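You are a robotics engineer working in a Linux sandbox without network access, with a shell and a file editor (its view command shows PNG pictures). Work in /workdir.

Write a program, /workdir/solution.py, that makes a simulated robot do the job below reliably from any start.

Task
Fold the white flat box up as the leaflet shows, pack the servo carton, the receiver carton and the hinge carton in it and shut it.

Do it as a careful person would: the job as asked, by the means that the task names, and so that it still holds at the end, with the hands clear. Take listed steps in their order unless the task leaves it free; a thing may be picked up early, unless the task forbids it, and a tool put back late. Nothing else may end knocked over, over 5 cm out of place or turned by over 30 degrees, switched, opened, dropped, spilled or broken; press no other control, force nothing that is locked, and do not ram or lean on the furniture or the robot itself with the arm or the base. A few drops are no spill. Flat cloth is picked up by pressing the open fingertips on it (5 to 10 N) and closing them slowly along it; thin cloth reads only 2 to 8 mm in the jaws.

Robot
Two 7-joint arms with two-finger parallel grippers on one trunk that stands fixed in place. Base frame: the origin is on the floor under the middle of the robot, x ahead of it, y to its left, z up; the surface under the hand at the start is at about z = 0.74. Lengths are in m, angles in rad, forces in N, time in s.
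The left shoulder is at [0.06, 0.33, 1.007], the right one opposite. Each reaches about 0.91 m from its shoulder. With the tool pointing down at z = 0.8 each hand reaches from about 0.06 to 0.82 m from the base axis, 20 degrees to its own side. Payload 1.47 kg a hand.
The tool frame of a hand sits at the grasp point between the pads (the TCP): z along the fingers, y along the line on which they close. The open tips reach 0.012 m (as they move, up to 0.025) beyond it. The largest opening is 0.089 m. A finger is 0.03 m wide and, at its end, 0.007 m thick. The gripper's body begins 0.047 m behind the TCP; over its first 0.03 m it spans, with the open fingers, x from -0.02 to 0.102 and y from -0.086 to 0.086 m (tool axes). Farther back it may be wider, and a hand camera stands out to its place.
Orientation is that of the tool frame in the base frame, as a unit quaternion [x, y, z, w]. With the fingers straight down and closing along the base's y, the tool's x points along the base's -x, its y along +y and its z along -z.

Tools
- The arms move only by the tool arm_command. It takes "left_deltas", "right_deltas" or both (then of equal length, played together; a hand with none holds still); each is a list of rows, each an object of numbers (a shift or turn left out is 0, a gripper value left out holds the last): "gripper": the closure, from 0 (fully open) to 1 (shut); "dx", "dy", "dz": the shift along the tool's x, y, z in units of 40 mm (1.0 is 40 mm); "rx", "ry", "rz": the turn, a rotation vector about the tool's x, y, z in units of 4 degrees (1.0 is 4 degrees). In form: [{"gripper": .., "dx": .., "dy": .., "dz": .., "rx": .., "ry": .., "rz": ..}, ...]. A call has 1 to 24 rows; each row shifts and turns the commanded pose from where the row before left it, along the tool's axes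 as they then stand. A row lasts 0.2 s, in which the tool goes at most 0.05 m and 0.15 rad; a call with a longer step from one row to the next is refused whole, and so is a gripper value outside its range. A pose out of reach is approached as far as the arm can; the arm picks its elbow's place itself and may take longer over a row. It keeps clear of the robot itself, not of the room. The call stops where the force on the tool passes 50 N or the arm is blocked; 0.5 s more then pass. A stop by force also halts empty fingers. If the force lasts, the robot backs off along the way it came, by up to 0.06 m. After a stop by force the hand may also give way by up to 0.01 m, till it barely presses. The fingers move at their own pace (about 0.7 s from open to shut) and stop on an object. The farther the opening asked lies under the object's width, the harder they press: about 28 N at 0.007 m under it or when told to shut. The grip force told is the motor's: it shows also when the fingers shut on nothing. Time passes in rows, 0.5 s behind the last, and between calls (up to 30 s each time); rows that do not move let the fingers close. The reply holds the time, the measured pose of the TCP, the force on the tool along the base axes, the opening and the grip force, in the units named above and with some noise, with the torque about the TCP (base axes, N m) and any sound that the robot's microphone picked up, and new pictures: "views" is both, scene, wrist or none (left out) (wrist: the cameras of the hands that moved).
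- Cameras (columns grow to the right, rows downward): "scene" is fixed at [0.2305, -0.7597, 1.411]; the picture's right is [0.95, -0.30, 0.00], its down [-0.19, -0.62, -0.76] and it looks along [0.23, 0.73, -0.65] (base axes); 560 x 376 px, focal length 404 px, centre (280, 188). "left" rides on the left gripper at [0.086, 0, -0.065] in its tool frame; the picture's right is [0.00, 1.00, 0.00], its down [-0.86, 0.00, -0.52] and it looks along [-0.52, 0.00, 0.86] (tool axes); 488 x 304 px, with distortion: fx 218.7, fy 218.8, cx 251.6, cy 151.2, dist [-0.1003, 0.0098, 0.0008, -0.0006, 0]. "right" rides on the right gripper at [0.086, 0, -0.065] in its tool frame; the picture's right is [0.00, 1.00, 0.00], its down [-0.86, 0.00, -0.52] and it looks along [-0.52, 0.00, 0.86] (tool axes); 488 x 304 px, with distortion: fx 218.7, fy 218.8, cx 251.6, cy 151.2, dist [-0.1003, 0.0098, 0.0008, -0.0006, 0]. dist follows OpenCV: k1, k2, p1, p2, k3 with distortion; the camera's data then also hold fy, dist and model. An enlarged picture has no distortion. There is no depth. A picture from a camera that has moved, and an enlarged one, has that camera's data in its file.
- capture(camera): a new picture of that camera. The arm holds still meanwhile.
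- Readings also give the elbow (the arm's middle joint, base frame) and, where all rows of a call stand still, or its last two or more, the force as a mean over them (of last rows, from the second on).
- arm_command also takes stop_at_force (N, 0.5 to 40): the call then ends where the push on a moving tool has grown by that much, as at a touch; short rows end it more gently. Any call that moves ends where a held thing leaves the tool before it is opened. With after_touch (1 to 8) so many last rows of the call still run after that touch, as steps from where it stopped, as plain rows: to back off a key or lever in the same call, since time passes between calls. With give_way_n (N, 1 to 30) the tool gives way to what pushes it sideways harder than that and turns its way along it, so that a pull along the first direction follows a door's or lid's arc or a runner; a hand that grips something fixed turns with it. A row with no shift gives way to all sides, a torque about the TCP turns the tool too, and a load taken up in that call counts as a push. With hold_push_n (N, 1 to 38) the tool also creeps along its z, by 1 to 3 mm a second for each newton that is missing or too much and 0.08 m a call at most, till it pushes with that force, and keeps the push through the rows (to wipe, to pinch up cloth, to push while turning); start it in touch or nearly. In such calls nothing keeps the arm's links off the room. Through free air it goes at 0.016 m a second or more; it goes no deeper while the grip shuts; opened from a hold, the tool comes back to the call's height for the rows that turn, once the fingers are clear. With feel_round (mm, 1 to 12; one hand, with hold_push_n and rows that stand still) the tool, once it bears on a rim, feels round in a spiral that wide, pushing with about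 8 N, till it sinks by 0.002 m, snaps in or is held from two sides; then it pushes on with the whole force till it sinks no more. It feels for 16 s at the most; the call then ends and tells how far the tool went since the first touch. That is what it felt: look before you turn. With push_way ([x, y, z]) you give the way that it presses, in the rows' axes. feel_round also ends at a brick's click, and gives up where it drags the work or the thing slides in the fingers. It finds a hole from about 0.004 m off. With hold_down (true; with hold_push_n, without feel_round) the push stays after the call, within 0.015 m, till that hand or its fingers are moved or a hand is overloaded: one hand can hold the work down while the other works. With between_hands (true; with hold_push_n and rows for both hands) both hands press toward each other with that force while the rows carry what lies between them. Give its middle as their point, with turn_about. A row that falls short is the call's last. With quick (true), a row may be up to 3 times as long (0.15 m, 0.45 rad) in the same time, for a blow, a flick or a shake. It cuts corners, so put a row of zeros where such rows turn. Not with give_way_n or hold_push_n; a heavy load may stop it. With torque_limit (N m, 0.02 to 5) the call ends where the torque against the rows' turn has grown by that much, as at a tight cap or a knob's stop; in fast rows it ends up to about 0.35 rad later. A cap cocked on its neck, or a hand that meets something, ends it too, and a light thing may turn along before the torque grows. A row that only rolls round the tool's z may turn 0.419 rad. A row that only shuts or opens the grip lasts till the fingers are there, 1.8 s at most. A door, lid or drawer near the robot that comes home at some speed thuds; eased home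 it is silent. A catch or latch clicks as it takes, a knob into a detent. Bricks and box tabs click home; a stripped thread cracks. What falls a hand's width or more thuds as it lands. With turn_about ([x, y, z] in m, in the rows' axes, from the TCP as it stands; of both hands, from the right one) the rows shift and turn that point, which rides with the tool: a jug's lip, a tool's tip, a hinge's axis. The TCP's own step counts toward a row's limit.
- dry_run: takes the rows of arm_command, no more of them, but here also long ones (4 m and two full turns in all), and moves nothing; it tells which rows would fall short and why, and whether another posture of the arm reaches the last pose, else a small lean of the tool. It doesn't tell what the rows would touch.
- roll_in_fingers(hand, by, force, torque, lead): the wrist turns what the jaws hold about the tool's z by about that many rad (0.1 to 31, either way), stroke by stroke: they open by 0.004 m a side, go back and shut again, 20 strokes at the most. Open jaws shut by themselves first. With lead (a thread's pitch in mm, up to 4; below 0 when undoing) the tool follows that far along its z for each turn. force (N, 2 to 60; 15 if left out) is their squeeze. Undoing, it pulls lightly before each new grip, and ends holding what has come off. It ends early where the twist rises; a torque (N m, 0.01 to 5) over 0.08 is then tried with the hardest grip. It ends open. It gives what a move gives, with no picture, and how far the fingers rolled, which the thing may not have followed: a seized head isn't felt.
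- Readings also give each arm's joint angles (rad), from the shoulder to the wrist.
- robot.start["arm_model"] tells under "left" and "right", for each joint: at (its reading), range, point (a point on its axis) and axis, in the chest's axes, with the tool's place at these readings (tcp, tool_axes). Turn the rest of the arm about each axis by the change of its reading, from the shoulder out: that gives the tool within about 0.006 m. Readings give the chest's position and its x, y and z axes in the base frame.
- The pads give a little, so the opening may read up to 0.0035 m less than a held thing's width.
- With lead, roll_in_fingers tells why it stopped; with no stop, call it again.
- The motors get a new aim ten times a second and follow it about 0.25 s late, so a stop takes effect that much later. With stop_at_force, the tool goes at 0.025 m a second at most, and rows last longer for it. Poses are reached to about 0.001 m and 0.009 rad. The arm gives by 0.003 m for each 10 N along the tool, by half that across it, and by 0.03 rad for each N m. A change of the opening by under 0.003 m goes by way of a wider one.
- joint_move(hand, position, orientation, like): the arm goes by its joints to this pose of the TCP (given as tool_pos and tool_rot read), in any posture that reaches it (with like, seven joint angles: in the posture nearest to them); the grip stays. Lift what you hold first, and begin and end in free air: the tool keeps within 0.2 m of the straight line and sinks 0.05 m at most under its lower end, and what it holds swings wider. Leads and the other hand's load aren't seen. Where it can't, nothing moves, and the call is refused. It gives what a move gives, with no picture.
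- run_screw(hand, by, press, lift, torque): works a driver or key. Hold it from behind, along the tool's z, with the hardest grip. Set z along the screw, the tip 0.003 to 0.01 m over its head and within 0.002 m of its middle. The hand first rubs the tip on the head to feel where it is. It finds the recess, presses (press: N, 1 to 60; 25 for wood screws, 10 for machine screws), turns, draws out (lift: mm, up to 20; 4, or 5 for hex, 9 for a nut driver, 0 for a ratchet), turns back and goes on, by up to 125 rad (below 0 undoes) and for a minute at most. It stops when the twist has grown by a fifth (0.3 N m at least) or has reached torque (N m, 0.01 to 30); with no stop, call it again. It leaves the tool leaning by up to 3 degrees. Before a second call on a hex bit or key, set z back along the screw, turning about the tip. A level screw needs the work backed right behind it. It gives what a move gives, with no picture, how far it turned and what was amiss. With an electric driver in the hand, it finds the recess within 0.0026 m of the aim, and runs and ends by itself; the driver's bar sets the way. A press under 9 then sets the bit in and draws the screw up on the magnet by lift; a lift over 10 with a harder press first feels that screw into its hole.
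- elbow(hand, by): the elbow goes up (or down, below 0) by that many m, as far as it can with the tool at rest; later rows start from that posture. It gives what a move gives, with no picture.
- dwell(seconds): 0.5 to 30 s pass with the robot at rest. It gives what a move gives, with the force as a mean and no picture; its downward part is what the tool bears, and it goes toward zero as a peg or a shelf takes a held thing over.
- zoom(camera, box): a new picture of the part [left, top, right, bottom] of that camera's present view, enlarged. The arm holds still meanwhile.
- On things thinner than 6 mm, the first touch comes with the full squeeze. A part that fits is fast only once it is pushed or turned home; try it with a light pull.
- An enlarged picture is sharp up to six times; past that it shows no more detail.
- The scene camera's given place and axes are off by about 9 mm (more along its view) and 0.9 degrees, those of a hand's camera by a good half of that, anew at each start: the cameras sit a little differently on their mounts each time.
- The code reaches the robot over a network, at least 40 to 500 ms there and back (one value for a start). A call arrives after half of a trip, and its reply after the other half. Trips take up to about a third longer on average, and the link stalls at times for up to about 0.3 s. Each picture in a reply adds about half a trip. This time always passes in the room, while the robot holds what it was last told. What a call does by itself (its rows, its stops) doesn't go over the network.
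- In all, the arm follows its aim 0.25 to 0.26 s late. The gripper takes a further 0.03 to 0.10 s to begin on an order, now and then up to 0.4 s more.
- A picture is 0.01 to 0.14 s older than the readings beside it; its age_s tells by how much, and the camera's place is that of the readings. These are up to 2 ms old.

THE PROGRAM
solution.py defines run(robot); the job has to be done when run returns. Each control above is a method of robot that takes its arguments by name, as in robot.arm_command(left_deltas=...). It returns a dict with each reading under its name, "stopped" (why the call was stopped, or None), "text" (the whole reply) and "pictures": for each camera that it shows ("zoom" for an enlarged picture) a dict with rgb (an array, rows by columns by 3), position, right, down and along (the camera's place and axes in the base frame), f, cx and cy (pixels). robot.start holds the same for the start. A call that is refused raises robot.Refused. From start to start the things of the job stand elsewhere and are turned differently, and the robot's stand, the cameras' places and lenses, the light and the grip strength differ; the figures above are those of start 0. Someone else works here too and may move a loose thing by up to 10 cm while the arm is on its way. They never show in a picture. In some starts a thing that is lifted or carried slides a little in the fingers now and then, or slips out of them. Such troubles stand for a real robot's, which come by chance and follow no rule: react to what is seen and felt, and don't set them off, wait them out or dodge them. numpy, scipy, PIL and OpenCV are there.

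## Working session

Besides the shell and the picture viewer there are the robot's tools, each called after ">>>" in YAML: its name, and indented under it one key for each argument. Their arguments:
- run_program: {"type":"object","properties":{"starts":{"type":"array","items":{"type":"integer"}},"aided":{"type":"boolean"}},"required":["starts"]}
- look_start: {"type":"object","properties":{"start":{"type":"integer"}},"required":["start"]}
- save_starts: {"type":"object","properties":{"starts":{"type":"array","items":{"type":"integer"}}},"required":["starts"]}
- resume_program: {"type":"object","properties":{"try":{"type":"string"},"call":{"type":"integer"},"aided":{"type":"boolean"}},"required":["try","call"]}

Start 0 reads:
time_s: 0.0
left_tool_pos: [0.4063, 0.2218, 1.0638]
left_tool_rot: [0.0, 1.0, 0.0, 0.0]
left_wrist_force: [0.8, 0.5, 0.6]
left_moment: [0.01, 0.02, 0.01]
left_finger_gap: 0.0892
left_gripper_force: 0.1
left_joint angles: [1.227, -0.559, -0.703, 2.136, -0.353, 1.459, -2.496]
left_elbow: [0.0528, 0.4549, 1.2802]
right_tool_pos: [0.4336, -0.162, 1.0029]
right_tool_rot: [-0.001, 1.0, 0.0, 0.0]
right_wrist_force: [0.4, 0.0, -0.5]
right_moment: [0.0, 0.0, -0.04]
right_finger_gap: 0.0885
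right_gripper_force: 0.1
right_joint angles: [1.162, -0.29, -0.667, 2.169, -0.19, 1.21, -2.559]
right_elbow: [0.0739, -0.3812, 1.2998]
chest position: [0.0002, -0.0001, 1.007]
chest axes: [[1.0, 0.0004, 0.0], [-0.0004, 1.0, 0.0], [0.0, 0.0, 1.0]]
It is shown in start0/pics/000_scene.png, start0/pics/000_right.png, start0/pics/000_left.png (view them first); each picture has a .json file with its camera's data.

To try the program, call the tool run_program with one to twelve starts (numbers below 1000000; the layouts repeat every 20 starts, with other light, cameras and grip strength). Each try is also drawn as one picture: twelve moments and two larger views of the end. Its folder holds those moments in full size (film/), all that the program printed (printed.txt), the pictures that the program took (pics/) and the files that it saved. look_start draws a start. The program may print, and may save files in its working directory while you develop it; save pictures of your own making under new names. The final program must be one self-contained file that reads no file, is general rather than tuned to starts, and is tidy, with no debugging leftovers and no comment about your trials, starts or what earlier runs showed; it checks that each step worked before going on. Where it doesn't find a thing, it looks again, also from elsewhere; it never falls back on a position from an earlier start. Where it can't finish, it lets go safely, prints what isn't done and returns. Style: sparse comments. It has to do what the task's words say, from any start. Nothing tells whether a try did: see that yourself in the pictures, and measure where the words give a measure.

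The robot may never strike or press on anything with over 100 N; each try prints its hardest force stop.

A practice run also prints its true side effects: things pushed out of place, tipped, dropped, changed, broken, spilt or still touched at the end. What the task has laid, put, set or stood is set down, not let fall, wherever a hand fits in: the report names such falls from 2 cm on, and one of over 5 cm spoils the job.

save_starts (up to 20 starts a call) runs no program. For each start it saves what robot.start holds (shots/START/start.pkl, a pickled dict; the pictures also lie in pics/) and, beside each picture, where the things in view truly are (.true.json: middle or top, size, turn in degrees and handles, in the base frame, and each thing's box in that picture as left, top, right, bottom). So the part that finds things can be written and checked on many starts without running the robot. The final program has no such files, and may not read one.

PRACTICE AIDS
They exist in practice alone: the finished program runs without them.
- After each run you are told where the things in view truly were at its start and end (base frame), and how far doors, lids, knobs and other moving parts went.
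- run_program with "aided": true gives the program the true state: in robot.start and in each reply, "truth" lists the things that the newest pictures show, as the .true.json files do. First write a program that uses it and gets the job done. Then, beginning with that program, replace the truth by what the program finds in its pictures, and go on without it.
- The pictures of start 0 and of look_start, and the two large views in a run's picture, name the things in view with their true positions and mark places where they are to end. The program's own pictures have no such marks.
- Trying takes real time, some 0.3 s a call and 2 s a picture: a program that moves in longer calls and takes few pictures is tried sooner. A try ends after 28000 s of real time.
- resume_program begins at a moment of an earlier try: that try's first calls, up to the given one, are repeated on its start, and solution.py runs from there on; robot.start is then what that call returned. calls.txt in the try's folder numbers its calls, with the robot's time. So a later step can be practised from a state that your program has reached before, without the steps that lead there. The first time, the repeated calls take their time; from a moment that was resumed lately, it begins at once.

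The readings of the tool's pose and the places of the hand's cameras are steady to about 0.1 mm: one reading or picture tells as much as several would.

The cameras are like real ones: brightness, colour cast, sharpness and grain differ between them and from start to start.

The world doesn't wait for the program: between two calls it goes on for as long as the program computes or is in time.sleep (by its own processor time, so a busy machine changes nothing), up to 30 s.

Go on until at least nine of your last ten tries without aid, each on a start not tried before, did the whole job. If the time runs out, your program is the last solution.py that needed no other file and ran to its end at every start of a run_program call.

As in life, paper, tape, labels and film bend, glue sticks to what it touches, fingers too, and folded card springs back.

```bash
cd /workdir && ls -laR . | head -50 && cat start0/pics/*.json
```

```text
.:
total 16
drwxr-xr-x  4 agent agent 4096 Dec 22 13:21 .
drwxr-xr-x 22 root  root  4096 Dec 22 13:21 ..
drwxr-xr-x  2 agent agent 4096 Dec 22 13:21 pics
drwxr-xr-x  3 agent agent 4096 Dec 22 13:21 start0

./pics:
total 8
drwxr-xr-x 2 agent agent 4096 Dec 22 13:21 .
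drwxr-xr-x 4 agent agent 4096 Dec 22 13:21 ..

./start0:
total 12
drwxr-xr-x 3 agent agent 4096 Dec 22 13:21 .
drwxr-xr-x 4 agent agent 4096 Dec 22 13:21 ..
drwxr-xr-x 2 agent agent 4096 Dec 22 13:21 pics

./start0/pics:
total 764
drwxr-xr-x 2 agent agent   4096 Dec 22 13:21 .
drwxr-xr-x 3 agent agent   4096 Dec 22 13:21 ..
-rw-r--r-- 1 agent agent    274 Jan  1  1970 000_left.json
-rw-r--r-- 1 agent agent 230643 Jan  1  1970 000_left.png
-rw-r--r-- 1 agent agent    274 Jan  1  1970 000_right.json
-rw-r--r-- 1 agent agent 208983 Jan  1  1970 000_right.png
-rw-r--r-- 1 agent agent    194 Jan  1  1970 000_scene.json
-rw-r--r-- 1 agent agent 314117 Jan  1  1970 000_scene.png
{"position": [0.3196, 0.2217, 1.1281], "right": [-0.0007, 1.0, 0.0004], "down": [0.8554, 0.0004, 0.5181], "along": [0.5181, 0.0007, -0.8554], "f": 218.7, "cx": 251.6, "cy": 151.2, "fy": 218.8, "dist": [-0.1003, 0.0098, 0.0008, -0.0006, 0], "model": "radial", "age_s": 0.021}{"position": [0.3474, -0.1632, 1.067], "right": [-0.0016, 1.0, 0.0009], "down": [0.8553, 0.0009, 0.5181], "along": [0.5181, 0.0016, -0.8553], "f": 218.7, "cx": 251.6, "cy": 151.2, "fy": 218.8, "dist": [-0.1003, 0.0098, 0.0008, -0.0006, 0], "model": "radial", "age_s": 0.037}{"position": [0.2305, -0.7597, 1.411], "right": [0.9541, -0.2995, 0.0], "down": [-0.1943, -0.619, -0.761], "along": [0.2279, 0.726, -0.6488], "f": 403.6, "cx": 280.0, "cy": 188.0, "age_s": 0.07}
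```

View /workdir/start0/pics/000_scene.png

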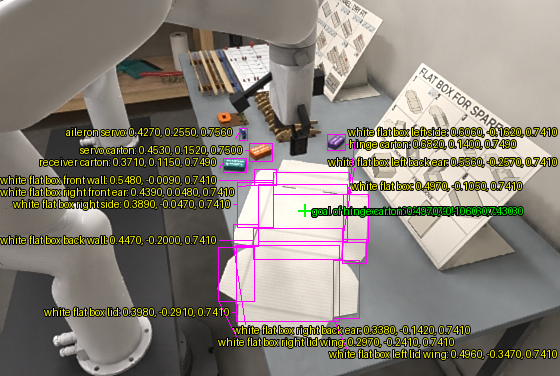

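View /workdir/start0/pics/000_right.png

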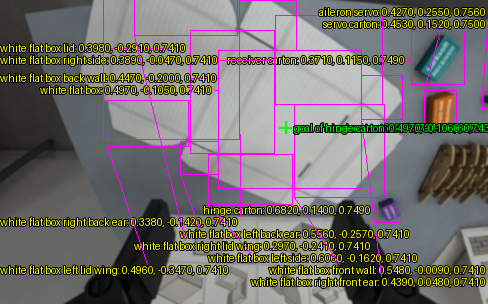

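View /workdir/start0/pics/000_left.png

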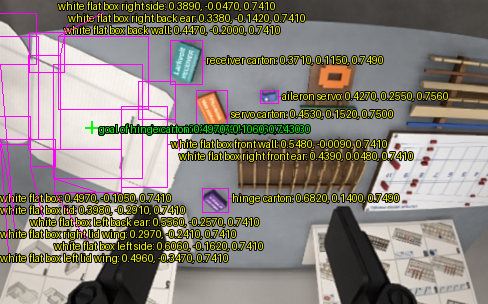

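>>> save_starts:
  starts: [0,1,2,3,4,5,6,7,8,9,10,11,12,13,14,15,16,17,18,19]

```text
shots/0: start.pkl, pics/000_scene.true.json, pics/000_right.true.json, pics/000_left.true.json
shots/1: start.pkl, pics/000_scene.true.json, pics/000_right.true.json, pics/000_left.true.json
shots/2: start.pkl, pics/000_scene.true.json, pics/000_right.true.json, pics/000_left.true.json
shots/3: start.pkl, pics/000_scene.true.json, pics/000_right.true.json, pics/000_left.true.json
shots/4: start.pkl, pics/000_scene.true.json, pics/000_right.true.json, pics/000_left.true.json
shots/5: start.pkl, pics/000_scene.true.json, pics/000_right.true.json, pics/000_left.true.json
shots/6: start.pkl, pics/000_scene.true.json, pics/000_right.true.json, pics/000_left.true.json
shots/7: start.pkl, pics/000_scene.true.json, pics/000_right.true.json, pics/000_left.true.json
shots/8: start.pkl, pics/000_scene.true.json, pics/000_right.true.json, pics/000_left.true.json
shots/9: start.pkl, pics/000_scene.true.json, pics/000_right.true.json, pics/000_left.true.json
shots/10: start.pkl, pics/000_scene.true.json, pics/000_right.true.json, pics/000_left.true.json
shots/11: start.pkl, pics/000_scene.true.json, pics/000_right.true.json, pics/000_left.true.json
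shots/12: start.pkl, pics/000_scene.true.json, pics/000_right.true.json, pics/000_left.true.json
shots/13: start.pkl, pics/000_scene.true.json, pics/000_right.true.json, pics/000_left.true.json
shots/14: start.pkl, pics/000_scene.true.json, pics/000_right.true.json, pics/000_left.true.json
shots/15: start.pkl, pics/000_scene.true.json, pics/000_right.true.json, pics/000_left.true.json
shots/16: start.pkl, pics/000_scene.true.json, pics/000_right.true.json, pics/000_left.true.json
shots/17: start.pkl, pics/000_scene.true.json, pics/000_right.true.json, pics/000_left.true.json
shots/18: start.pkl, pics/000_scene.true.json, pics/000_right.true.json, pics/000_left.true.json
shots/19: start.pkl, pics/000_scene.true.json, pics/000_right.true.json, pics/000_left.true.json
```

```bash
cd /workdir && nproc && free -g && python3 -c "import cv2, scipy, numpy; print(cv2.__version__, scipy.__version__, numpy.__version__)"; python3 --version; pip list 2>/dev/null
```

```text
2
               total        used        free      shared  buff/cache   available
Mem:               3           0           3           0           0           3
Swap:              0           0           0
4.12.0 1.16.1 2.3.5
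Python 3.13.15
```

```bash
cd /workdir && cat shots/0/pics/000_scene.true.json; echo; python3 -c "
import pickle
d=pickle.load(open('shots/0/start.pkl','rb'))
for k,v in d.items():
    if k=='pictures':
        for c,p in v.items(): print(c,{a:(b.shape if hasattr(b,'shape') else b) for a,b in p.items()})
    else: print(k,v)
"; ls shots/0/pics; python3 -c "import matplotlib" ; python3 -c "import mujoco"
```

```text
{"time_s": 0.0, "things": [{"name": "white flat box", "centre": [0.497, -0.105, 0.741], "size": [0.193, 0.163, 0.003], "yaw": 152.0, "tilt": 0, "foot_top_z": [0.74, 0.743], "box": [258, 184, 347, 241]}, {"name": "servo carton", "centre": [0.453, 0.152, 0.75], "size": [0.056, 0.036, 0.02], "yaw": 19.0, "tilt": 0, "foot_top_z": [0.74, 0.76], "box": [249, 143, 272, 161]}, {"name": "white flat box inside", "top": [0.497, -0.106, 0.743], "size": [0.166, 0.126], "yaw": 152.0}, {"name": "receiver carton", "centre": [0.371, 0.115, 0.749], "size": [0.058, 0.036, 0.018], "yaw": 157.0, "tilt": 0, "foot_top_z": [0.74, 0.758], "box": [223, 158, 246, 172]}, {"name": "hinge carton", "centre": [0.682, 0.14, 0.749], "size": [0.052, 0.032, 0.018], "yaw": -145.0, "tilt": 0, "foot_top_z": [0.74, 0.758], "box": [327, 134, 345, 150]}, {"name": "white flat box back wall", "centre": [0.447, -0.2, 0.741], "moves": "turns", "axis": [-0.88, 0.47, 0.0], "pivot": [0.459, -0.177, 0.741], "now": -0.0, "shut_open": [90.0, 0.0], "box": [253, 228, 342, 259]}, {"name": "white flat box right back ear", "centre": [0.338, -0.142, 0.741], "handles": [[0.331, -0.164, 0.741]], "moves": "turns", "axis": [-0.88, 0.47, 0.0], "pivot": [0.351, -0.116, 0.741], "now": 0.0, "shut_open": [90.0, 0.0], "box": [233, 224, 258, 246]}, {"name": "white flat box right side", "centre": [0.389, -0.047, 0.741], "moves":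 "turns", "axis": [0.47, 0.88, 0.0], "pivot": [0.412, -0.059, 0.741], "now": 0.0, "shut_open": [90.0, 0.0], "box": [237, 182, 273, 227]}, {"name": "white flat box lid", "centre": [0.398, -0.291, 0.741], "moves": "turns", "axis": [-0.88, 0.47, 0.0], "pivot": [0.434, -0.224, 0.741], "now": 0.0, "shut_open": [90.0, 0.0], "box": [236, 245, 339, 321]}, {"name": "white flat box left back ear", "centre": [0.556, -0.257, 0.741], "handles": [[0.536, -0.272, 0.741]], "moves": "turns", "axis": [-0.88, 0.47, 0.0], "pivot": [0.57, -0.232, 0.741], "now": 0.0, "shut_open": [90.0, 0.0], "box": [342, 239, 366, 263]}, {"name": "white flat box right lid wing", "centre": [0.297, -0.241, 0.741], "handles": [[0.277, -0.245, 0.741]], "moves": "turns", "axis": [0.47, 0.88, 0.0], "pivot": [0.317, -0.248, 0.741], "now": 0.0, "shut_open": [90.0, 0.0], "box": [218, 247, 254, 301]}, {"name": "aileron servo", "centre": [0.427, 0.255, 0.756], "size": [0.032, 0.012, 0.032], "yaw": -82.0, "tilt": 0, "foot_top_z": [0.74, 0.772], "box": [239, 128, 247, 140]}, {"name": "white flat box left side", "centre": [0.606, -0.162, 0.741], "moves": "turns", "axis": [-0.47, -0.88, 0.0], "pivot": [0.583, -0.15, 0.741], "now": 0.0, "shut_open": [90.0, 0.0], "box": [343, 194, 368, 242]}, {"name": "white flat box front wall", "centre": [0.548, -0.009, 0.741], "moves": "turns", "axis": [0.88, -0.47, 0.0], "pivot": [0.536, -0.033, 0.741], "now": -0.0, "shut_open": [90.0, 0.0], "box": [273, 172, 349, 194]}, {"name": "white flat box left lid wing", "centre": [0.496, -0.347, 0.741], "handles": [[0.505, -0.366, 0.741]], "moves": "turns", "axis": [-0.47, -0.88, 0.0], "pivot": [0.479, -0.334, 0.741], "now": 0.0, "shut_open": [90.0, 0.0], "box": [333, 260, 359, 318]}, {"name": "white flat box right front ear", "centre": [0.439, 0.048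, 0.741], "handles": [[0.454, 0.066, 0.741]], "moves": "turns", "axis": [0.88, -0.47, 0.0], "pivot": [0.425, 0.022, 0.741], "now": -0.0, "shut_open": [90.0, 0.0], "box": [254, 169, 276, 185]}]}
stopped None
text time_s: 0.0
left_tool_pos: [0.4063, 0.2218, 1.0638]
left_tool_rot: [0.0, 1.0, 0.0, 0.0]
left_wrist_force: [0.8, 0.5, 0.6]
left_moment: [0.01, 0.02, 0.01]
left_finger_gap: 0.0892
left_gripper_force: 0.1
left_joint angles: [1.227, -0.559, -0.703, 2.136, -0.353, 1.459, -2.496]
left_elbow: [0.0528, 0.4549, 1.2802]
right_tool_pos: [0.4336, -0.162, 1.0029]
right_tool_rot: [-0.001, 1.0, 0.0, 0.0]
right_wrist_force: [0.4, 0.0, -0.5]
right_moment: [0.0, 0.0, -0.04]
right_finger_gap: 0.0885
right_gripper_force: 0.1
right_joint angles: [1.162, -0.29, -0.667, 2.169, -0.19, 1.21, -2.559]
right_elbow: [0.0739, -0.3812, 1.2998]
chest position: [0.0002, -0.0001, 1.007]
chest axes: [[1.0, 0.0004, 0.0], [-0.0004, 1.0, 0.0], [0.0, 0.0, 1.0]]
time_s 0.0
left_tool_pos [0.4063, 0.2218, 1.0638]
left_tool_rot [0.0, 1.0, 0.0, 0.0]
left_wrist_force [0.8, 0.5, 0.6]
left_moment [0.01, 0.02, 0.01]
left_finger_gap 0.0892
left_gripper_force 0.1
left_joint angles [1.227, -0.559, -0.703, 2.136, -0.353, 1.459, -2.496]
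left_elbow [0.0528, 0.4549, 1.2802]
right_tool_pos [0.4336, -0.162, 1.0029]
right_tool_rot [-0.001, 1.0, 0.0, 0.0]
right_wrist_force [0.4, 0.0, -0.5]
right_moment [0.0, 0.0, -0.04]
right_finger_gap 0.0885
right_gripper_force 0.1
right_joint angles [1.162, -0.29, -0.667, 2.169, -0.19, 1.21, -2.559]
right_elbow [0.0739, -0.3812, 1.2998]
chest position [0.0002, -0.0001, 1.007]
chest axes [[1.0, 0.0004, 0.0], [-0.0004, 1.0, 0.0], [0.0, 0.0, 1.0]]
scene {'position': (3,), 'right': (3,), 'down': (3,), 'along': (3,), 'f': 403.6, 'cx': 280.0, 'cy': 188.0, 'age_s': 0.07, 'rgb': (376, 560, 3)}
right {'position': (3,), 'right': (3,), 'down': (3,), 'along': (3,), 'f': 218.7, 'cx': 251.6, 'cy': 151.2, 'fy': 218.8, 'dist': (5,), 'model': 'radial', 'age_s': 0.037, 'rgb': (304, 488, 3)}
left {'position': (3,), 'right': (3,), 'down': (3,), 'along': (3,), 'f': 218.7, 'cx': 251.6, 'cy': 151.2, 'fy': 218.8, 'dist': (5,), 'model': 'radial', 'age_s': 0.021, 'rgb': (304, 488, 3)}
arm_model {'left': {'at': [1.22679, -0.55851, -0.70267, 2.13541, -0.35186, 1.4584, -2.496], 'range': [[-3.05433, 3.05433], [-2.02458, 2.05949], [-3.05433, 3.05433], [-0.05236, 3.15905], [-3.05433, 3.05433], [-1.65806, 3.10669], [-3.05433, 3.05433]], 'point': [[0.06, 0.33, 0.0], [0.06, 0.33, 0.0], [0.0076, 0.4762, 0.2485], [0.051, 0.4556, 0.2697], [0.3455, 0.2674, 0.3036], [0.3455, 0.2674, 0.3036], [0.4062, 0.2217, 0.2066]], 'axis': [[0.0, 0.0, -1.0], [0.9414, 0.3372, 0.0], [0.1787, -0.4989, -0.848], [0.5337, 0.7733, -0.3424], [-0.7939, 0.5976, 0.1122], [0.6014, 0.799, 0.0], [0.0001, 0.0, 1.0]], 'slides': [False, False, False, False, False, False, False], 'tcp': [0.4062, 0.2217, 0.0568], 'tool_axes': [[-1.0, -0.0004, 0.0001], [-0.0004, 1.0, 0.0], [-0.0001, 0.0, -1.0]]}, 'right': {'at': [1.16274, -0.28955, -0.66706, 2.16875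, -0.19007, 1.20882, -2.55778], 'range': [[-3.05433, 3.05433], [-2.02458, 2.05949], [-3.05433, 3.05433], [-0.05236, 3.15905], [-3.05433, 3.05433], [-1.65806, 3.10669], [-3.05433, 3.05433]], 'point': [[0.06, -0.33, 0.0], [0.06, -0.33, 0.0], [0.0268, -0.4068, 0.2808], [0.0723, -0.3834, 0.2926], [0.37, -0.2041, 0.2425], [0.37, -0.2041, 0.2425], [0.4334, -0.1621, 0.1455]], 'axis': [[0.0, 0.0, 1.0], [-0.9179, 0.3968, 0.0], [-0.1133, -0.262, 0.9584], [-0.4858, 0.856, 0.1766], [0.7801, 0.5158, -0.3541], [-0.5516, 0.8341, -0.0001], [0.0, -0.0001, -1.0]], 'slides': [False, False, False, False, False, False, False], 'tcp': [0.4334, -0.1621, -0.0043], 'tool_axes': [[-1.0, -0.0005, 0.0], [-0.0005, 1.0, -0.0001], [0.0, -0.0001, -1.0]]}}
000_left.json
000_left.png
000_left.true.json
000_right.json
000_right.png
000_right.true.json
000_scene.json
000_scene.png
000_scene.true.jsonTraceback (most recent call last):
  File "<string>", line 1, in <module>
    import matplotlib
ModuleNotFoundError: No module named 'matplotlib'
```

```bash
cd /workdir && mkdir -p my && python3 -c "
from PIL import Image
import pickle
ims=[Image.fromarray(pickle.load(open(f'shots/{i}/start.pkl','rb'))['pictures']['scene']['rgb']) for i in range(20)]
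for k in range(2):
    W=Image.new('RGB',(560*3,376*4))
    for j,i in enumerate(range(k*10,k*10+10)):
        W.paste(ims[i],((j%3)*560,(j//3)*376))
    W.save(f'my/scenes{k}.png')
"
```

```text
(no output)
```

View /workdir/my/scenes0.png

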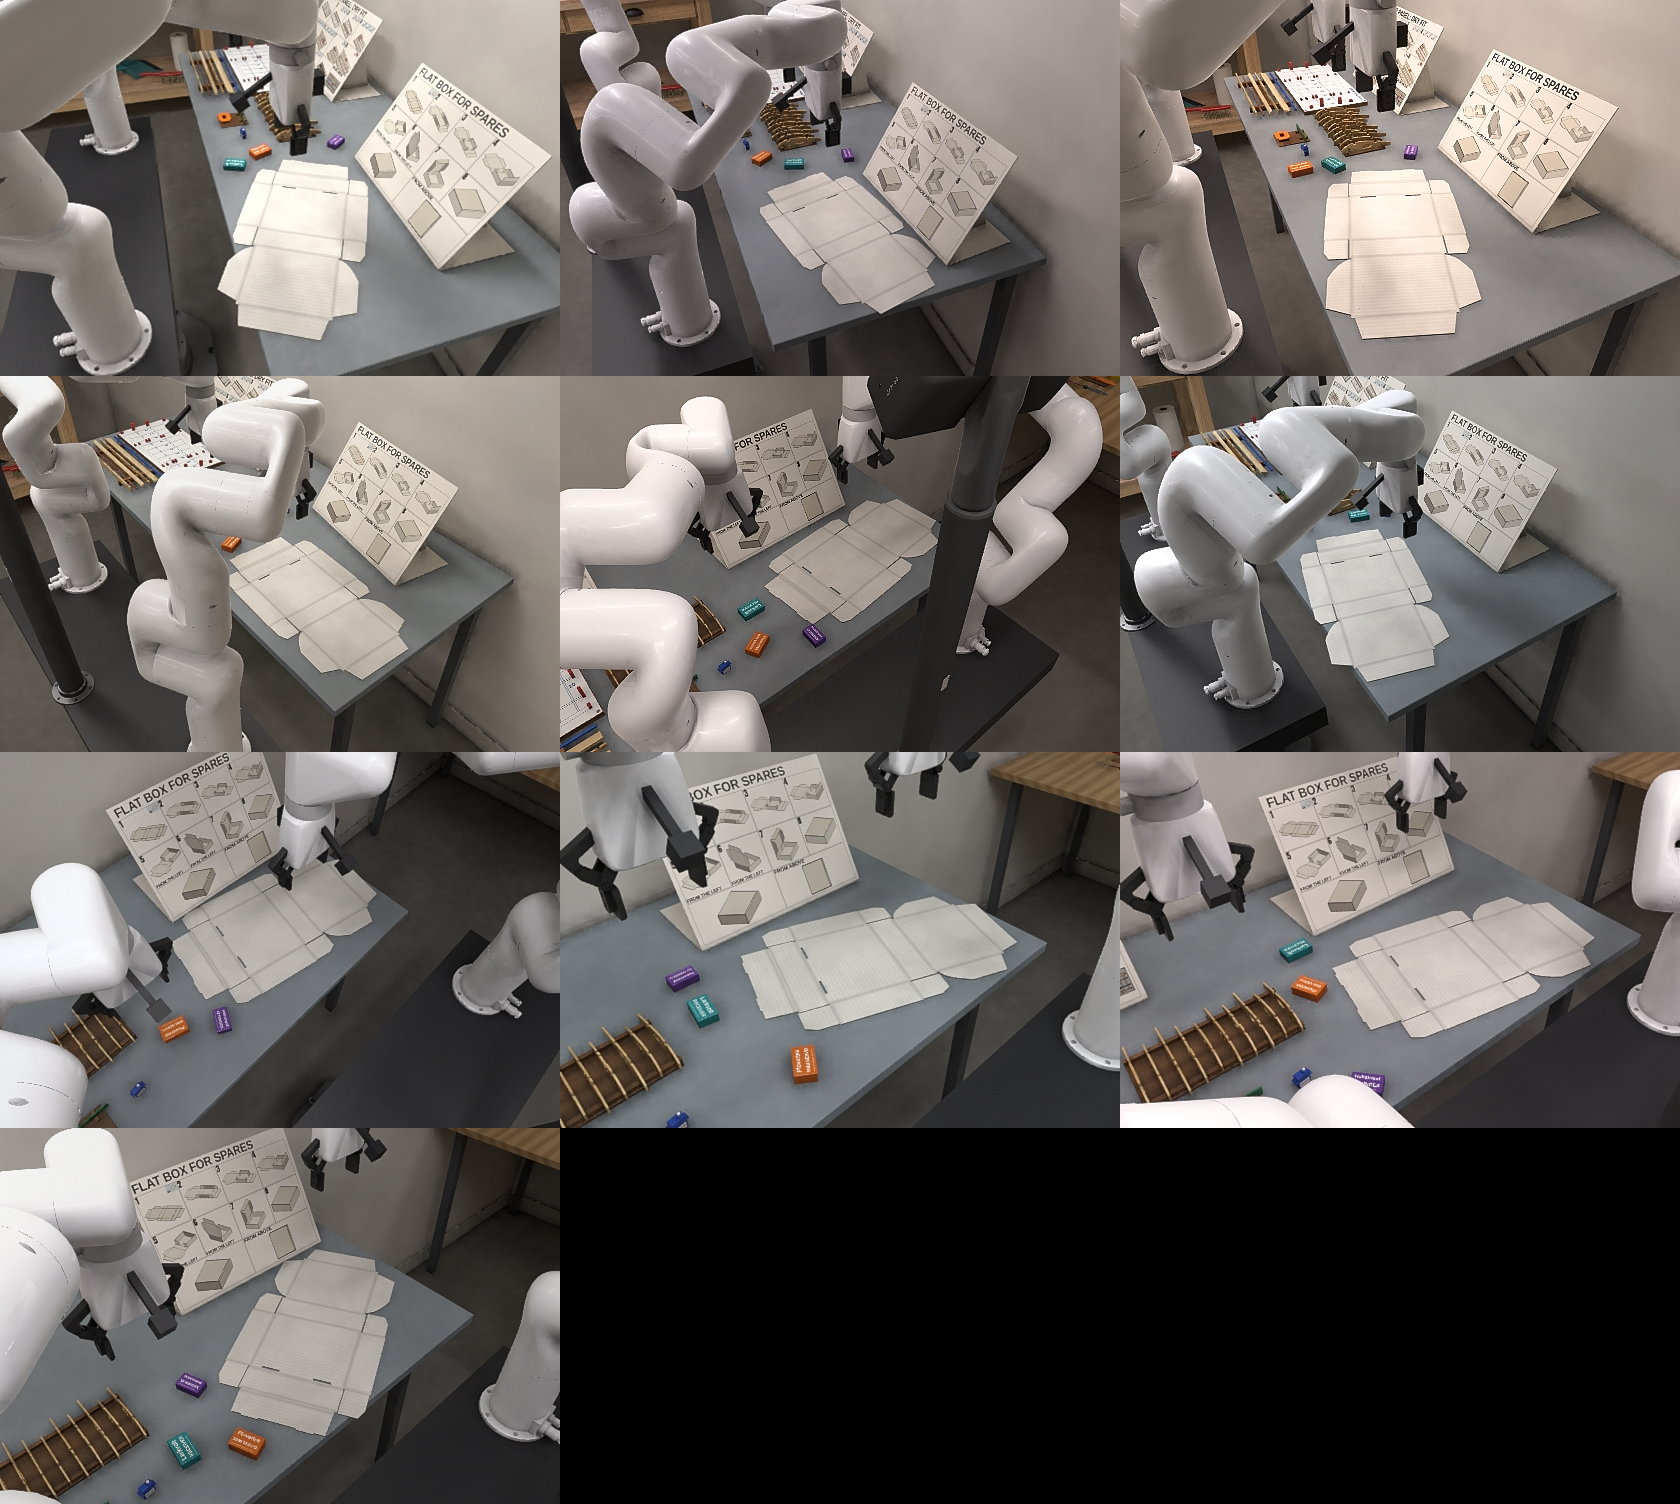

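```bash
cd /workdir && python3 -c "
import json
for i in range(20):
    T={}
    for c in ['scene','left','right']:
        for t in json.load(open(f'shots/{i}/pics/000_{c}.true.json'))['things']: T[t['name']]=t
    b=T['white flat box']
    print(i,b['centre'],b['size'],b['yaw'],[(T[n]['centre'][:2],T[n]['size'],T[n]['yaw']) if n in T else None for n in ['servo carton','receiver carton','hinge carton']])
    if i==0: names=set()
    names|=set(T)
print(names)
"
cat > solution.py <<'E'
import numpy as np
def run(robot):
    robot.zoom(camera="scene", box=[350,55,560,275])
    robot.zoom(camera="scene", box=[385,75,465,145])
    robot.zoom(camera="scene", box=[445,110,535,195])
    robot.zoom(camera="scene", box=[370,110,450,180])
    robot.zoom(camera="scene", box=[420,145,500,225])
    robot.zoom(camera="scene", box=[205,150,385,345])
    robot.zoom(camera="scene", box=[240,150,370,230])
E
```

```text
0 [0.497, -0.105, 0.741] [0.193, 0.163, 0.003] 152.0 [([0.453, 0.152], [0.056, 0.036, 0.02], 19.0), ([0.371, 0.115], [0.058, 0.036, 0.018], 157.0), ([0.682, 0.14], [0.052, 0.032, 0.018], -145.0)]
1 [0.453, -0.118, 0.741] [0.193, 0.163, 0.003] -169.0 [([0.355, 0.217], [0.056, 0.036, 0.02], 33.0), ([0.438, 0.151], [0.058, 0.036, 0.018], -20.0), ([0.605, 0.135], [0.052, 0.032, 0.018], 79.0)]
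2 [0.478, -0.15, 0.741] [0.193, 0.163, 0.003] 160.0 [([0.341, 0.116], [0.056, 0.036, 0.02], 2.0), ([0.424, 0.104], [0.058, 0.036, 0.018], -70.0), ([0.639, 0.084], [0.052, 0.032, 0.018], 55.0)]
3 [0.496, -0.049, 0.741] [0.193, 0.163, 0.003] 178.0 [([0.454, 0.197], [0.056, 0.036, 0.02], -156.0), ([0.362, 0.263], [0.058, 0.036, 0.018], -24.0), ([0.672, 0.241], [0.052, 0.032, 0.018], -6.0)]
4 [0.414, -0.258, 0.741] [0.193, 0.163, 0.003] -174.0 [([0.335, 0.062], [0.056, 0.036, 0.02], 119.0), ([0.434, 0.014], [0.058, 0.036, 0.018], 90.0), ([0.27, -0.056], [0.052, 0.032, 0.018], 179.0)]
5 [0.423, -0.155, 0.741] [0.193, 0.163, 0.003] 165.0 [([0.372, 0.136], [0.056, 0.036, 0.02], 161.0), ([0.544, 0.089], [0.058, 0.036, 0.018], -15.0), ([0.631, 0.072], [0.052, 0.032, 0.018], 46.0)]
6 [0.538, -0.071, 0.741] [0.193, 0.163, 0.003] 169.0 [([0.478, 0.229], [0.056, 0.036, 0.02], 74.0), ([0.644, 0.171], [0.058, 0.036, 0.018], 171.0), ([0.42, 0.142], [0.052, 0.032, 0.018], 152.0)]
7 [0.484, -0.166, 0.741] [0.193, 0.163, 0.003] 160.0 [([0.342, 0.062], [0.056, 0.036, 0.02], -33.0), ([0.549, 0.117], [0.058, 0.036, 0.018], 171.0), ([0.647, 0.102], [0.052, 0.032, 0.018], 87.0)]
8 [0.4, -0.097, 0.741] [0.193, 0.163, 0.003] 169.0 [([0.497, 0.142], [0.056, 0.036, 0.02], 27.0), ([0.613, 0.105], [0.058, 0.036, 0.018], 91.0), ([0.256, 0.183], [0.052, 0.032, 0.018], -137.0)]
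9 [0.432, -0.158, 0.741] [0.193, 0.163, 0.003] -150.0 [([0.335, 0.08], [0.056, 0.036, 0.02], -158.0), ([0.399, 0.168], [0.058, 0.036, 0.018], -7.0), ([0.51, 0.077], [0.052, 0.032, 0.018], -159.0)]
10 [0.423, -0.061, 0.741] [0.193, 0.163, 0.003] -152.0 [([0.395, 0.261], [0.056, 0.036, 0.02], -6.0), ([0.489, 0.232], [0.058, 0.036, 0.018], 132.0), ([0.579, 0.172], [0.052, 0.032, 0.018], -57.0)]
11 [0.389, -0.158, 0.741] [0.193, 0.163, 0.003] -170.0 [([0.594, 0.067], [0.056, 0.036, 0.02], 114.0), ([0.305, 0.127], [0.058, 0.036, 0.018], -116.0), ([0.422, 0.102], [0.052, 0.032, 0.018], -114.0)]
12 [0.348, -0.135, 0.741] [0.193, 0.163, 0.003] 173.0 [([0.621, 0.173], [0.056, 0.036, 0.02], -114.0), ([0.363, 0.137], [0.058, 0.036, 0.018], -75.0), ([0.533, 0.121], [0.052, 0.032, 0.018], -119.0)]
13 [0.466, -0.099, 0.741] [0.193, 0.163, 0.003] 171.0 [([0.339, 0.116], [0.056, 0.036, 0.02], 1.0), ([0.498, 0.177], [0.058, 0.036, 0.018], 147.0), ([0.661, 0.107], [0.052, 0.032, 0.018], 124.0)]
14 [0.436, -0.135, 0.741] [0.193, 0.163, 0.003] 172.0 [([0.559, 0.154], [0.056, 0.036, 0.02], 173.0), ([0.444, 0.138], [0.058, 0.036, 0.018], 8.0), ([0.341, 0.134], [0.052, 0.032, 0.018], 139.0)]
15 [0.386, -0.151, 0.741] [0.193, 0.163, 0.003] 170.0 [([0.265, 0.177], [0.056, 0.036, 0.02], 37.0), ([0.438, 0.109], [0.058, 0.036, 0.018], 123.0), ([0.567, 0.026], [0.052, 0.032, 0.018], 57.0)]
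16 [0.477, -0.026, 0.741] [0.193, 0.163, 0.003] 175.0 [([0.322, 0.179], [0.056, 0.036, 0.02], 142.0), ([0.459, 0.244], [0.058, 0.036, 0.018], 15.0), ([0.577, 0.226], [0.052, 0.032, 0.018], 74.0)]
17 [0.454, -0.155, 0.741] [0.193, 0.163, 0.003] 156.0 [([0.335, 0.074], [0.056, 0.036, 0.02], -119.0), ([0.412, 0.108], [0.058, 0.036, 0.018], -179.0), ([0.659, 0.075], [0.052, 0.032, 0.018], -158.0)]
18 [0.412, -0.152, 0.741] [0.193, 0.163, 0.003] 159.0 [([0.433, 0.131], [0.056, 0.036, 0.02], -162.0), ([0.523, 0.142], [0.058, 0.036, 0.018], 95.0), ([0.608, 0.035], [0.052, 0.032, 0.018], -119.0)]
19 [0.415, -0.094, 0.741] [0.193, 0.163, 0.003] 158.0 [([0.328, 0.149], [0.056, 0.036, 0.02], -151.0), ([0.536, 0.18], [0.058, 0.036, 0.018], 117.0), ([0.428, 0.206], [0.052, 0.032, 0.018], -119.0)]
{'white flat box left side', 'white flat box right front ear', 'aileron servo', 'white flat box left back ear', 'white flat box right lid wing', 'white flat box back wall', 'white flat box wall top', 'servo mount', 'white flat box lid', 'white flat box inner wall', 'hinge carton', 'receiver carton', 'white flat box', 'rib holder', 'white flat box front wall', 'wing rib', 'servo carton', 'white flat box inside', 'white flat box right back ear', 'white flat box lid flap', 'white flat box left front ear', 'leaflet', 'white flat box right side', 'root brace', 'white flat box left lid wing'}
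```

>>> run_program:
  starts: [0]
  aided: true

```text
start 0: the program ran to its end; ended at 3 s after 7 calls; force stops 0; side effects: none; picture: runs/002_start0/film.png
truly, at the start (base frame, m): white flat box middle [0.497, -0.105, 0.741], turned 152.0 degrees; servo carton middle [0.453, 0.152, 0.75], turned 19.0 degrees; white flat box inside top [0.497, -0.106, 0.743], turned 152.0 degrees; receiver carton middle [0.371, 0.115, 0.749], turned 157.0 degrees; hinge carton middle [0.682, 0.14, 0.749], turned -145.0 degrees; white flat box back wall middle [0.447, -0.2, 0.741], turned to -0.0 degrees (shut 90.0, open 0.0); white flat box right back ear middle [0.338, -0.142, 0.741], turned to 0.0 degrees (shut 90.0, open 0.0); white flat box right side middle [0.389, -0.047, 0.741], turned to 0.0 degrees (shut 90.0, open 0.0); white flat box lid middle [0.398, -0.291, 0.741], turned to 0.0 degrees (shut 90.0, open 0.0); white flat box left back ear middle [0.556, -0.257, 0.741], turned to 0.0 degrees (shut 90.0, open 0.0); white flat box right lid wing middle [0.297, -0.241, 0.741], turned to 0.0 degrees (shut 90.0, open 0.0); aileron servo middle [0.427, 0.255, 0.756], turned -82.0 degrees; white flat box left side middle [0.606, -0.162, 0.741], turned to 0.0 degrees (shut 90.0, open 0.0); white flat box front wall middle [0.548, -0.009, 0.741], turned to -0.0 degrees (shut 90.0, open 0.0); white flat box left lid wing middle [0.496, -0.347, 0.741], turned to 0.0 degrees (shut 90.0, open 0.0); white flat box right front ear middle [0.439, 0.048, 0.741], turned to -0.0 degrees (shut 90.0, open 0.0)
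truly, at the end (base frame, m): white flat box middle [0.497, -0.105, 0.741], turned 152.0 degrees; servo carton middle [0.453, 0.152, 0.75], turned 19.0 degrees; white flat box inside top [0.497, -0.106, 0.743], turned 152.0 degrees; receiver carton middle [0.371, 0.115, 0.749], turned 157.0 degrees; hinge carton middle [0.682, 0.14, 0.749], turned -145.0 degrees; white flat box back wall middle [0.447, -0.2, 0.741], turned to -0.0 degrees (shut 90.0, open 0.0); white flat box right back ear middle [0.338, -0.142, 0.741], turned to 0.0 degrees (shut 90.0, open 0.0); white flat box right side middle [0.389, -0.047, 0.741], turned to 0.0 degrees (shut 90.0, open 0.0); white flat box lid middle [0.398, -0.291, 0.741], turned to 0.0 degrees (shut 90.0, open 0.0); white flat box left back ear middle [0.556, -0.257, 0.741], turned to 0.0 degrees (shut 90.0, open 0.0); white flat box right lid wing middle [0.297, -0.241, 0.741], turned to 0.0 degrees (shut 90.0, open 0.0); aileron servo middle [0.427, 0.255, 0.756], turned -82.0 degrees; white flat box left side middle [0.606, -0.162, 0.741], turned to 0.0 degrees (shut 90.0, open 0.0); white flat box front wall middle [0.548, -0.009, 0.741], turned to -0.0 degrees (shut 90.0, open 0.0); white flat box left lid wing middle [0.496, -0.347, 0.741], turned to 0.0 degrees (shut 90.0, open 0.0); white flat box right front ear middle [0.439, 0.048, 0.741], turned to -0.0 degrees (shut 90.0, open 0.0)
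truly, parts that move: white flat box back wall turns from 90 (shut) to 0 (open) degrees: -0 at the start, -0 to -0 on the way, -0 at the end; white flat box right back ear turns from 90 (shut) to 0 (open) degrees: 0 at the start, 0 to 0 on the way, 0 at the end; white flat box right side turns from 90 (shut) to 0 (open) degrees: 0 at the start, 0 to 0 on the way, 0 at the end; white flat box lid turns from 90 (shut) to 0 (open) degrees: 0 at the start, 0 to 0 on the way, 0 at the end; white flat box left back ear turns from 90 (shut) to 0 (open) degrees: 0 at the start, 0 to 0 on the way, 0 at the end; white flat box right lid wing turns from 90 (shut) to 0 (open) degrees: 0 at the start, 0 to 0 on the way, 0 at the end; white flat box left side turns from 90 (shut) to 0 (open) degrees: 0 at the start, 0 to 0 on the way, 0 at the end; white flat box front wall turns from 90 (shut) to 0 (open) degrees: -0 at the start, -0 to -0 on the way, -0 at the end
```

```bash
cd /workdir && ls -R runs/002_start0 | head -60; cat runs/002_start0/calls.txt; python3 -c "
from PIL import Image
import glob
for f in sorted(glob.glob('runs/002_start0/pics/*.png')): print(f,Image.open(f).size)
"; cat runs/002_start0/pics/001*.json | head -c 1500
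```

```text
runs/002_start0:
calls.txt
film
film.png
pics
printed.txt
solution.py

runs/002_start0/film:
00_0s.png
01_0s.png
02_0s.png
03_0s.png
04_0s.png
05_0s.png
06_3s.png
07_3s.png
08_3s.png
09_3s.png
10_3s.png
11_3s.png

runs/002_start0/pics:
000_left.json
000_left.png
000_right.json
000_right.png
000_scene.json
000_scene.png
001_zoom.json
001_zoom.png
002_zoom.json
002_zoom.png
003_zoom.json
003_zoom.png
004_zoom.json
004_zoom.png
005_zoom.json
005_zoom.png
006_zoom.json
006_zoom.png
007_zoom.json
007_zoom.png
1 0.2 s zoom
2 0.6 s zoom
3 1.1 s zoom
4 1.5 s zoom
5 1.9 s zoom
6 2.4 s zoom
7 2.8 s zoom
runs/002_start0/pics/000_left.png (488, 304)
runs/002_start0/pics/000_right.png (488, 304)
runs/002_start0/pics/000_scene.png (560, 376)
runs/002_start0/pics/001_zoom.png (560, 376)
runs/002_start0/pics/002_zoom.png (560, 376)
runs/002_start0/pics/003_zoom.png (560, 376)
runs/002_start0/pics/004_zoom.png (560, 376)
runs/002_start0/pics/005_zoom.png (560, 376)
runs/002_start0/pics/006_zoom.png (560, 376)
runs/002_start0/pics/007_zoom.png (560, 376)
{"position": [0.2305, -0.7597, 1.411], "right": [0.9541, -0.2995, 0.0], "down": [-0.1943, -0.619, -0.761], "along": [0.2279, 0.726, -0.6488], "f": 689.7, "cx": 81.5, "cy": 227.3, "age_s": 0.117}
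```

```bash
cd /workdir && cat > my/mont.py <<'E'
import sys
from PIL import Image, ImageDraw
def mont(out, files, cols=3, scale=1.0):
    ims=[Image.open(f).convert('RGB') for f in files]
    ims=[i.resize((int(i.width*scale),int(i.height*scale)),Image.LANCZOS) for i in ims]
    w=max(i.width for i in ims);h=max(i.height for i in ims)
    W=Image.new('RGB',(w*cols,h*((len(ims)+cols-1)//cols)))
    for j,(i,f) in enumerate(zip(ims,files)):
        ImageDraw.Draw(i).text((3,3),f.split('/')[-1],fill=(255,255,0))
        W.paste(i,((j%cols)*w,(j//cols)*h))
    W.save(out)
if __name__=='__main__':
    mont(sys.argv[1],sys.argv[4:],int(sys.argv[2]),float(sys.argv[3]))
E
python3 my/mont.py my/m.png 2 1.6 runs/002_start0/pics/00[2-7]_zoom.png
```

```text
(no output)
```

View /workdir/my/m.png

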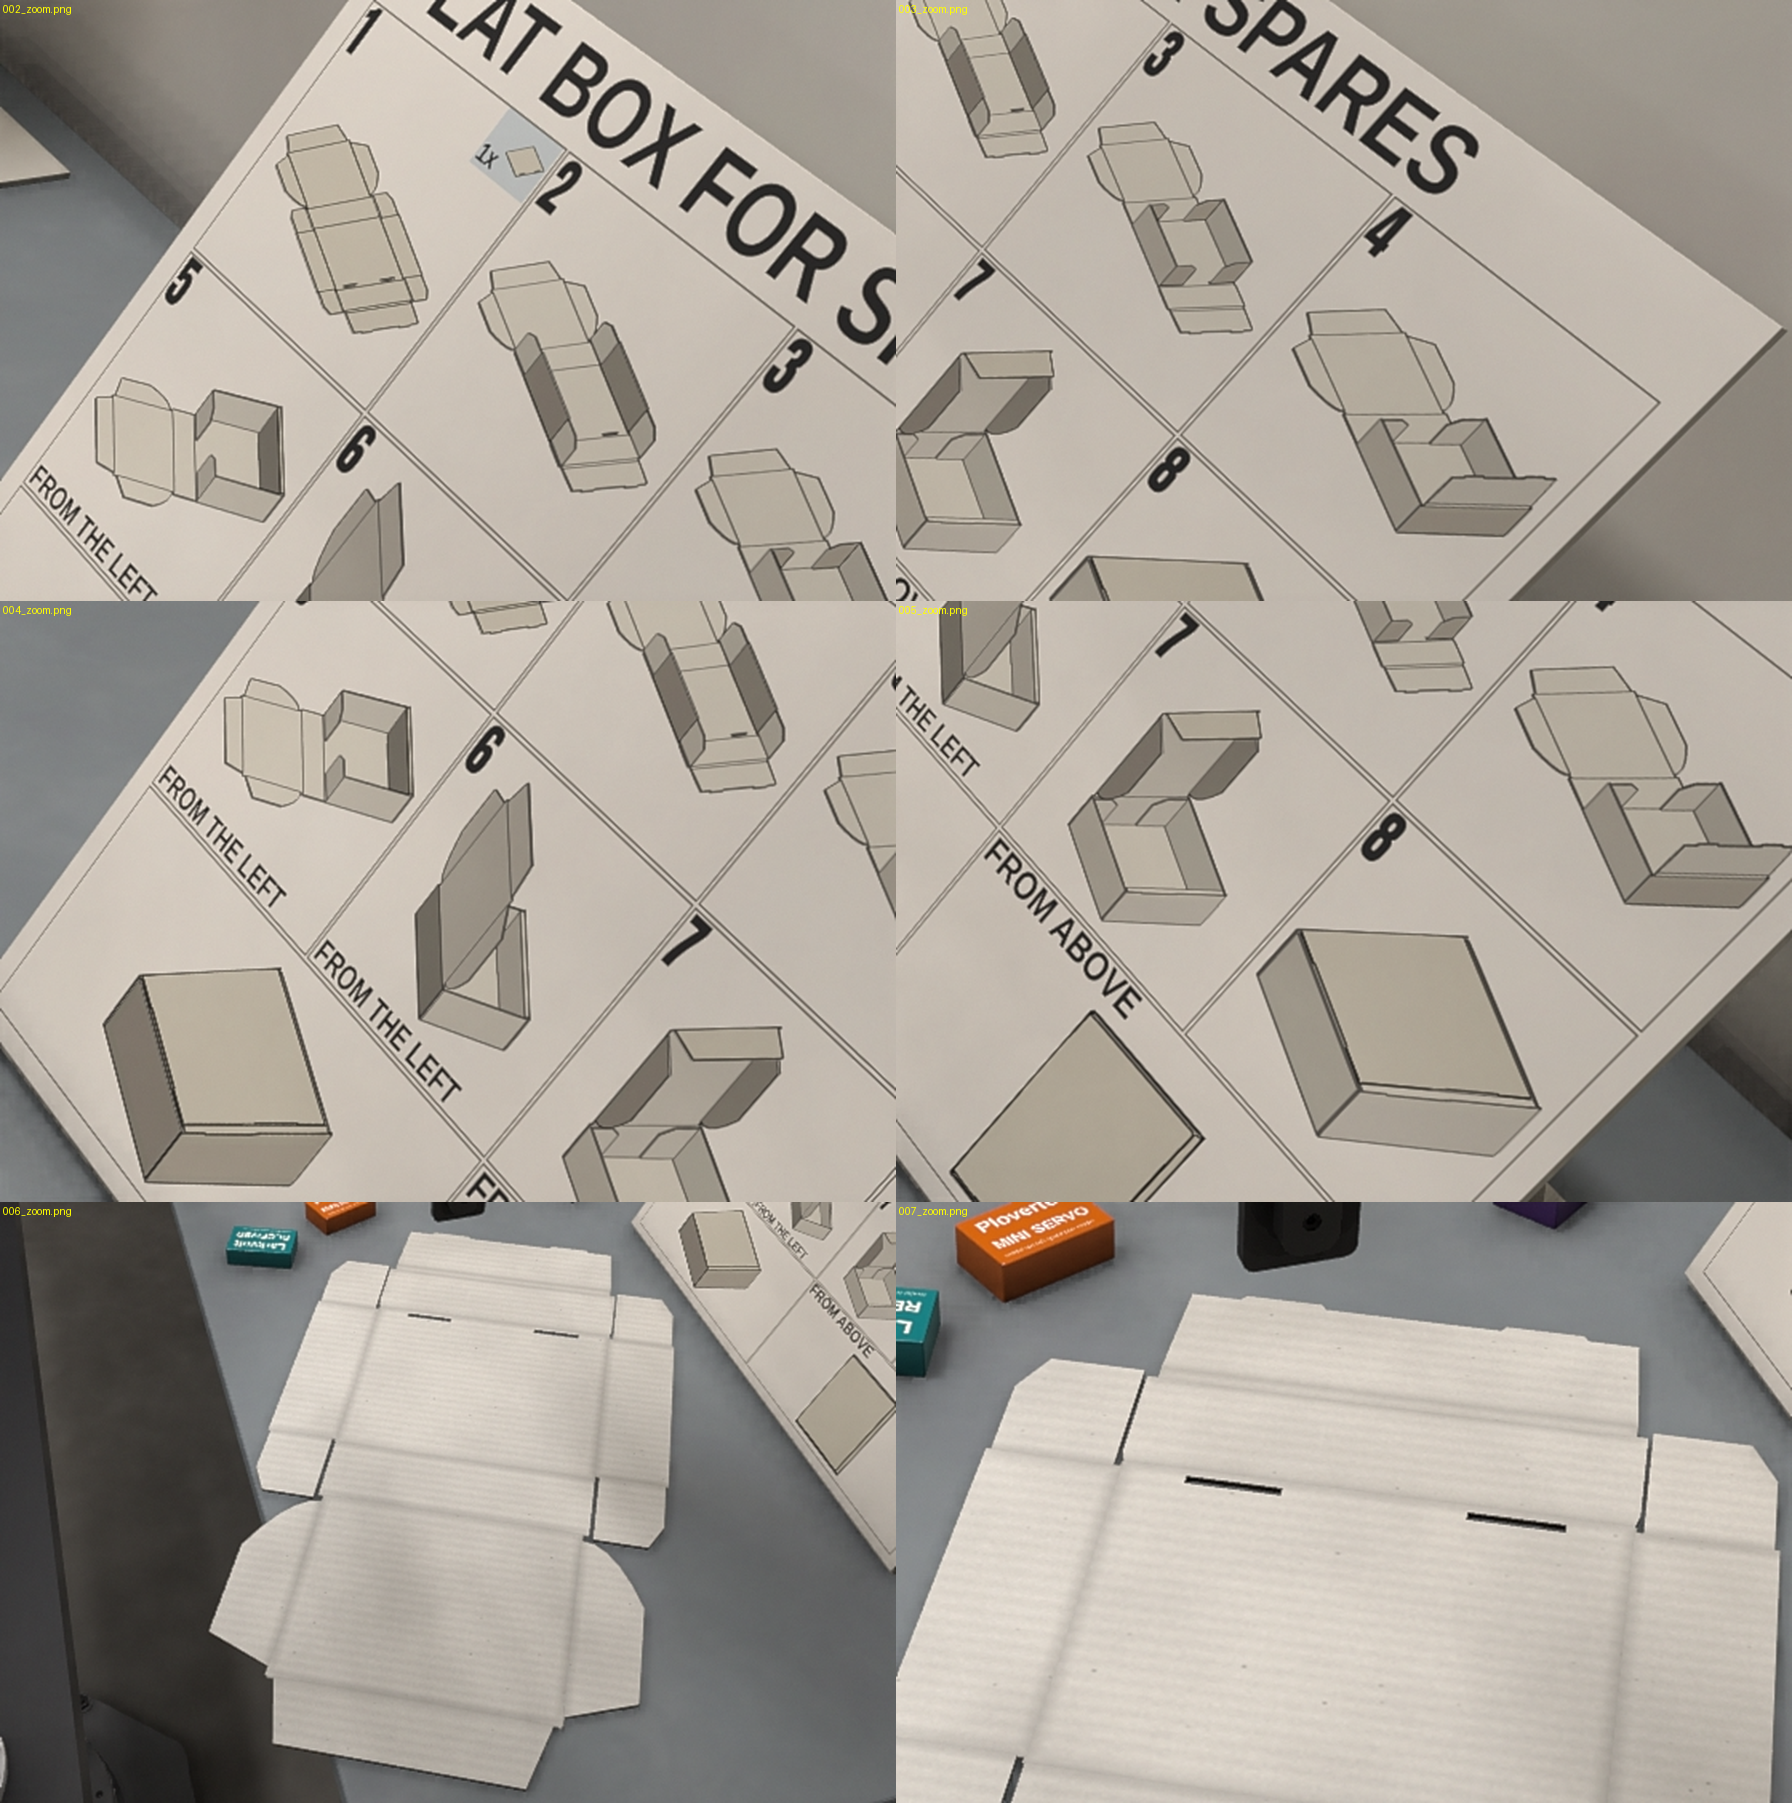

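```bash
cd /workdir && python3 -c "
import json,numpy as np,collections
A=collections.defaultdict(list)
for i in range(20):
    T={}
    for c in ['scene','left','right']:
        for t in json.load(open(f'shots/{i}/pics/000_{c}.true.json'))['things']: T[t['name']]=t
    b=T['white flat box']
    c=np.array(b['centre'])
    # refine yaw
    v=np.array(T['white flat box front wall']['centre'])-np.array(T.get('white flat box lid',T['white flat box back wall'])['centre'])
    y=np.arctan2(v[1],v[0])-np.pi/2
    R=np.array([[np.cos(y),np.sin(y),0],[-np.sin(y),np.cos(y),0],[0,0,1]])
    for n,t in T.items():
        if 'pivot' in t:
            A[n].append(np.r_[R@(t['centre']-c),R@(t['pivot']-c),R@t['axis']/1000,R@(t['handles'][0]-c) if 'handles' in t else [0,0,0],np.array(t['shut_open'])/1000])
    print(i,round(np.degrees(y),1),{n:(T[n].get('centre'),T[n].get('size'),T[n].get('yaw')) for n in T if n in('leaflet','rib holder','aileron servo','servo mount','root brace')})
np.set_printoptions(suppress=True,precision=1,linewidth=200)
for n,a in A.items(): print(n[15:].ljust(16),len(a),np.mean(a,0)*1000)
"; python3 -c "import mujoco; print(mujoco.__version__)"; python3 -c "
import pkgutil; print([m.name for m in pkgutil.iter_modules() if 'site-packages' in str(m.module_finder)])"; which gcc g++ cc
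```

```text
0 -28.0 {'aileron servo': ([0.427, 0.255, 0.756], [0.032, 0.012, 0.032], -82.0)}
1 11.2 {'aileron servo': ([0.327, 0.305, 0.756], [0.032, 0.012, 0.032], -82.0)}
3.10.0
['OpenGL', 'PIL', 'absl', 'etils', 'fsspec', 'glfw', 'importlib_resources', 'mujoco', 'numpy', 'scipy', 'typing_extensions', 'zipp']Traceback (most recent call last):
  File "<string>", line 11, in <module>
    v=np.array(T['white flat box front wall']['centre'])-np.array(T.get('white flat box lid',T['white flat box back wall'])['centre'])
               ~^^^^^^^^^^^^^^^^^^^^^^^^^^^^^
KeyError: 'white flat box front wall'
which: no gcc in (/usr/local/sbin:/usr/local/bin:/usr/sbin:/usr/bin:/sbin:/bin)
which: no g++ in (/usr/local/sbin:/usr/local/bin:/usr/sbin:/usr/bin:/sbin:/bin)
which: no cc in (/usr/local/sbin:/usr/local/bin:/usr/sbin:/usr/bin:/sbin:/bin)
```

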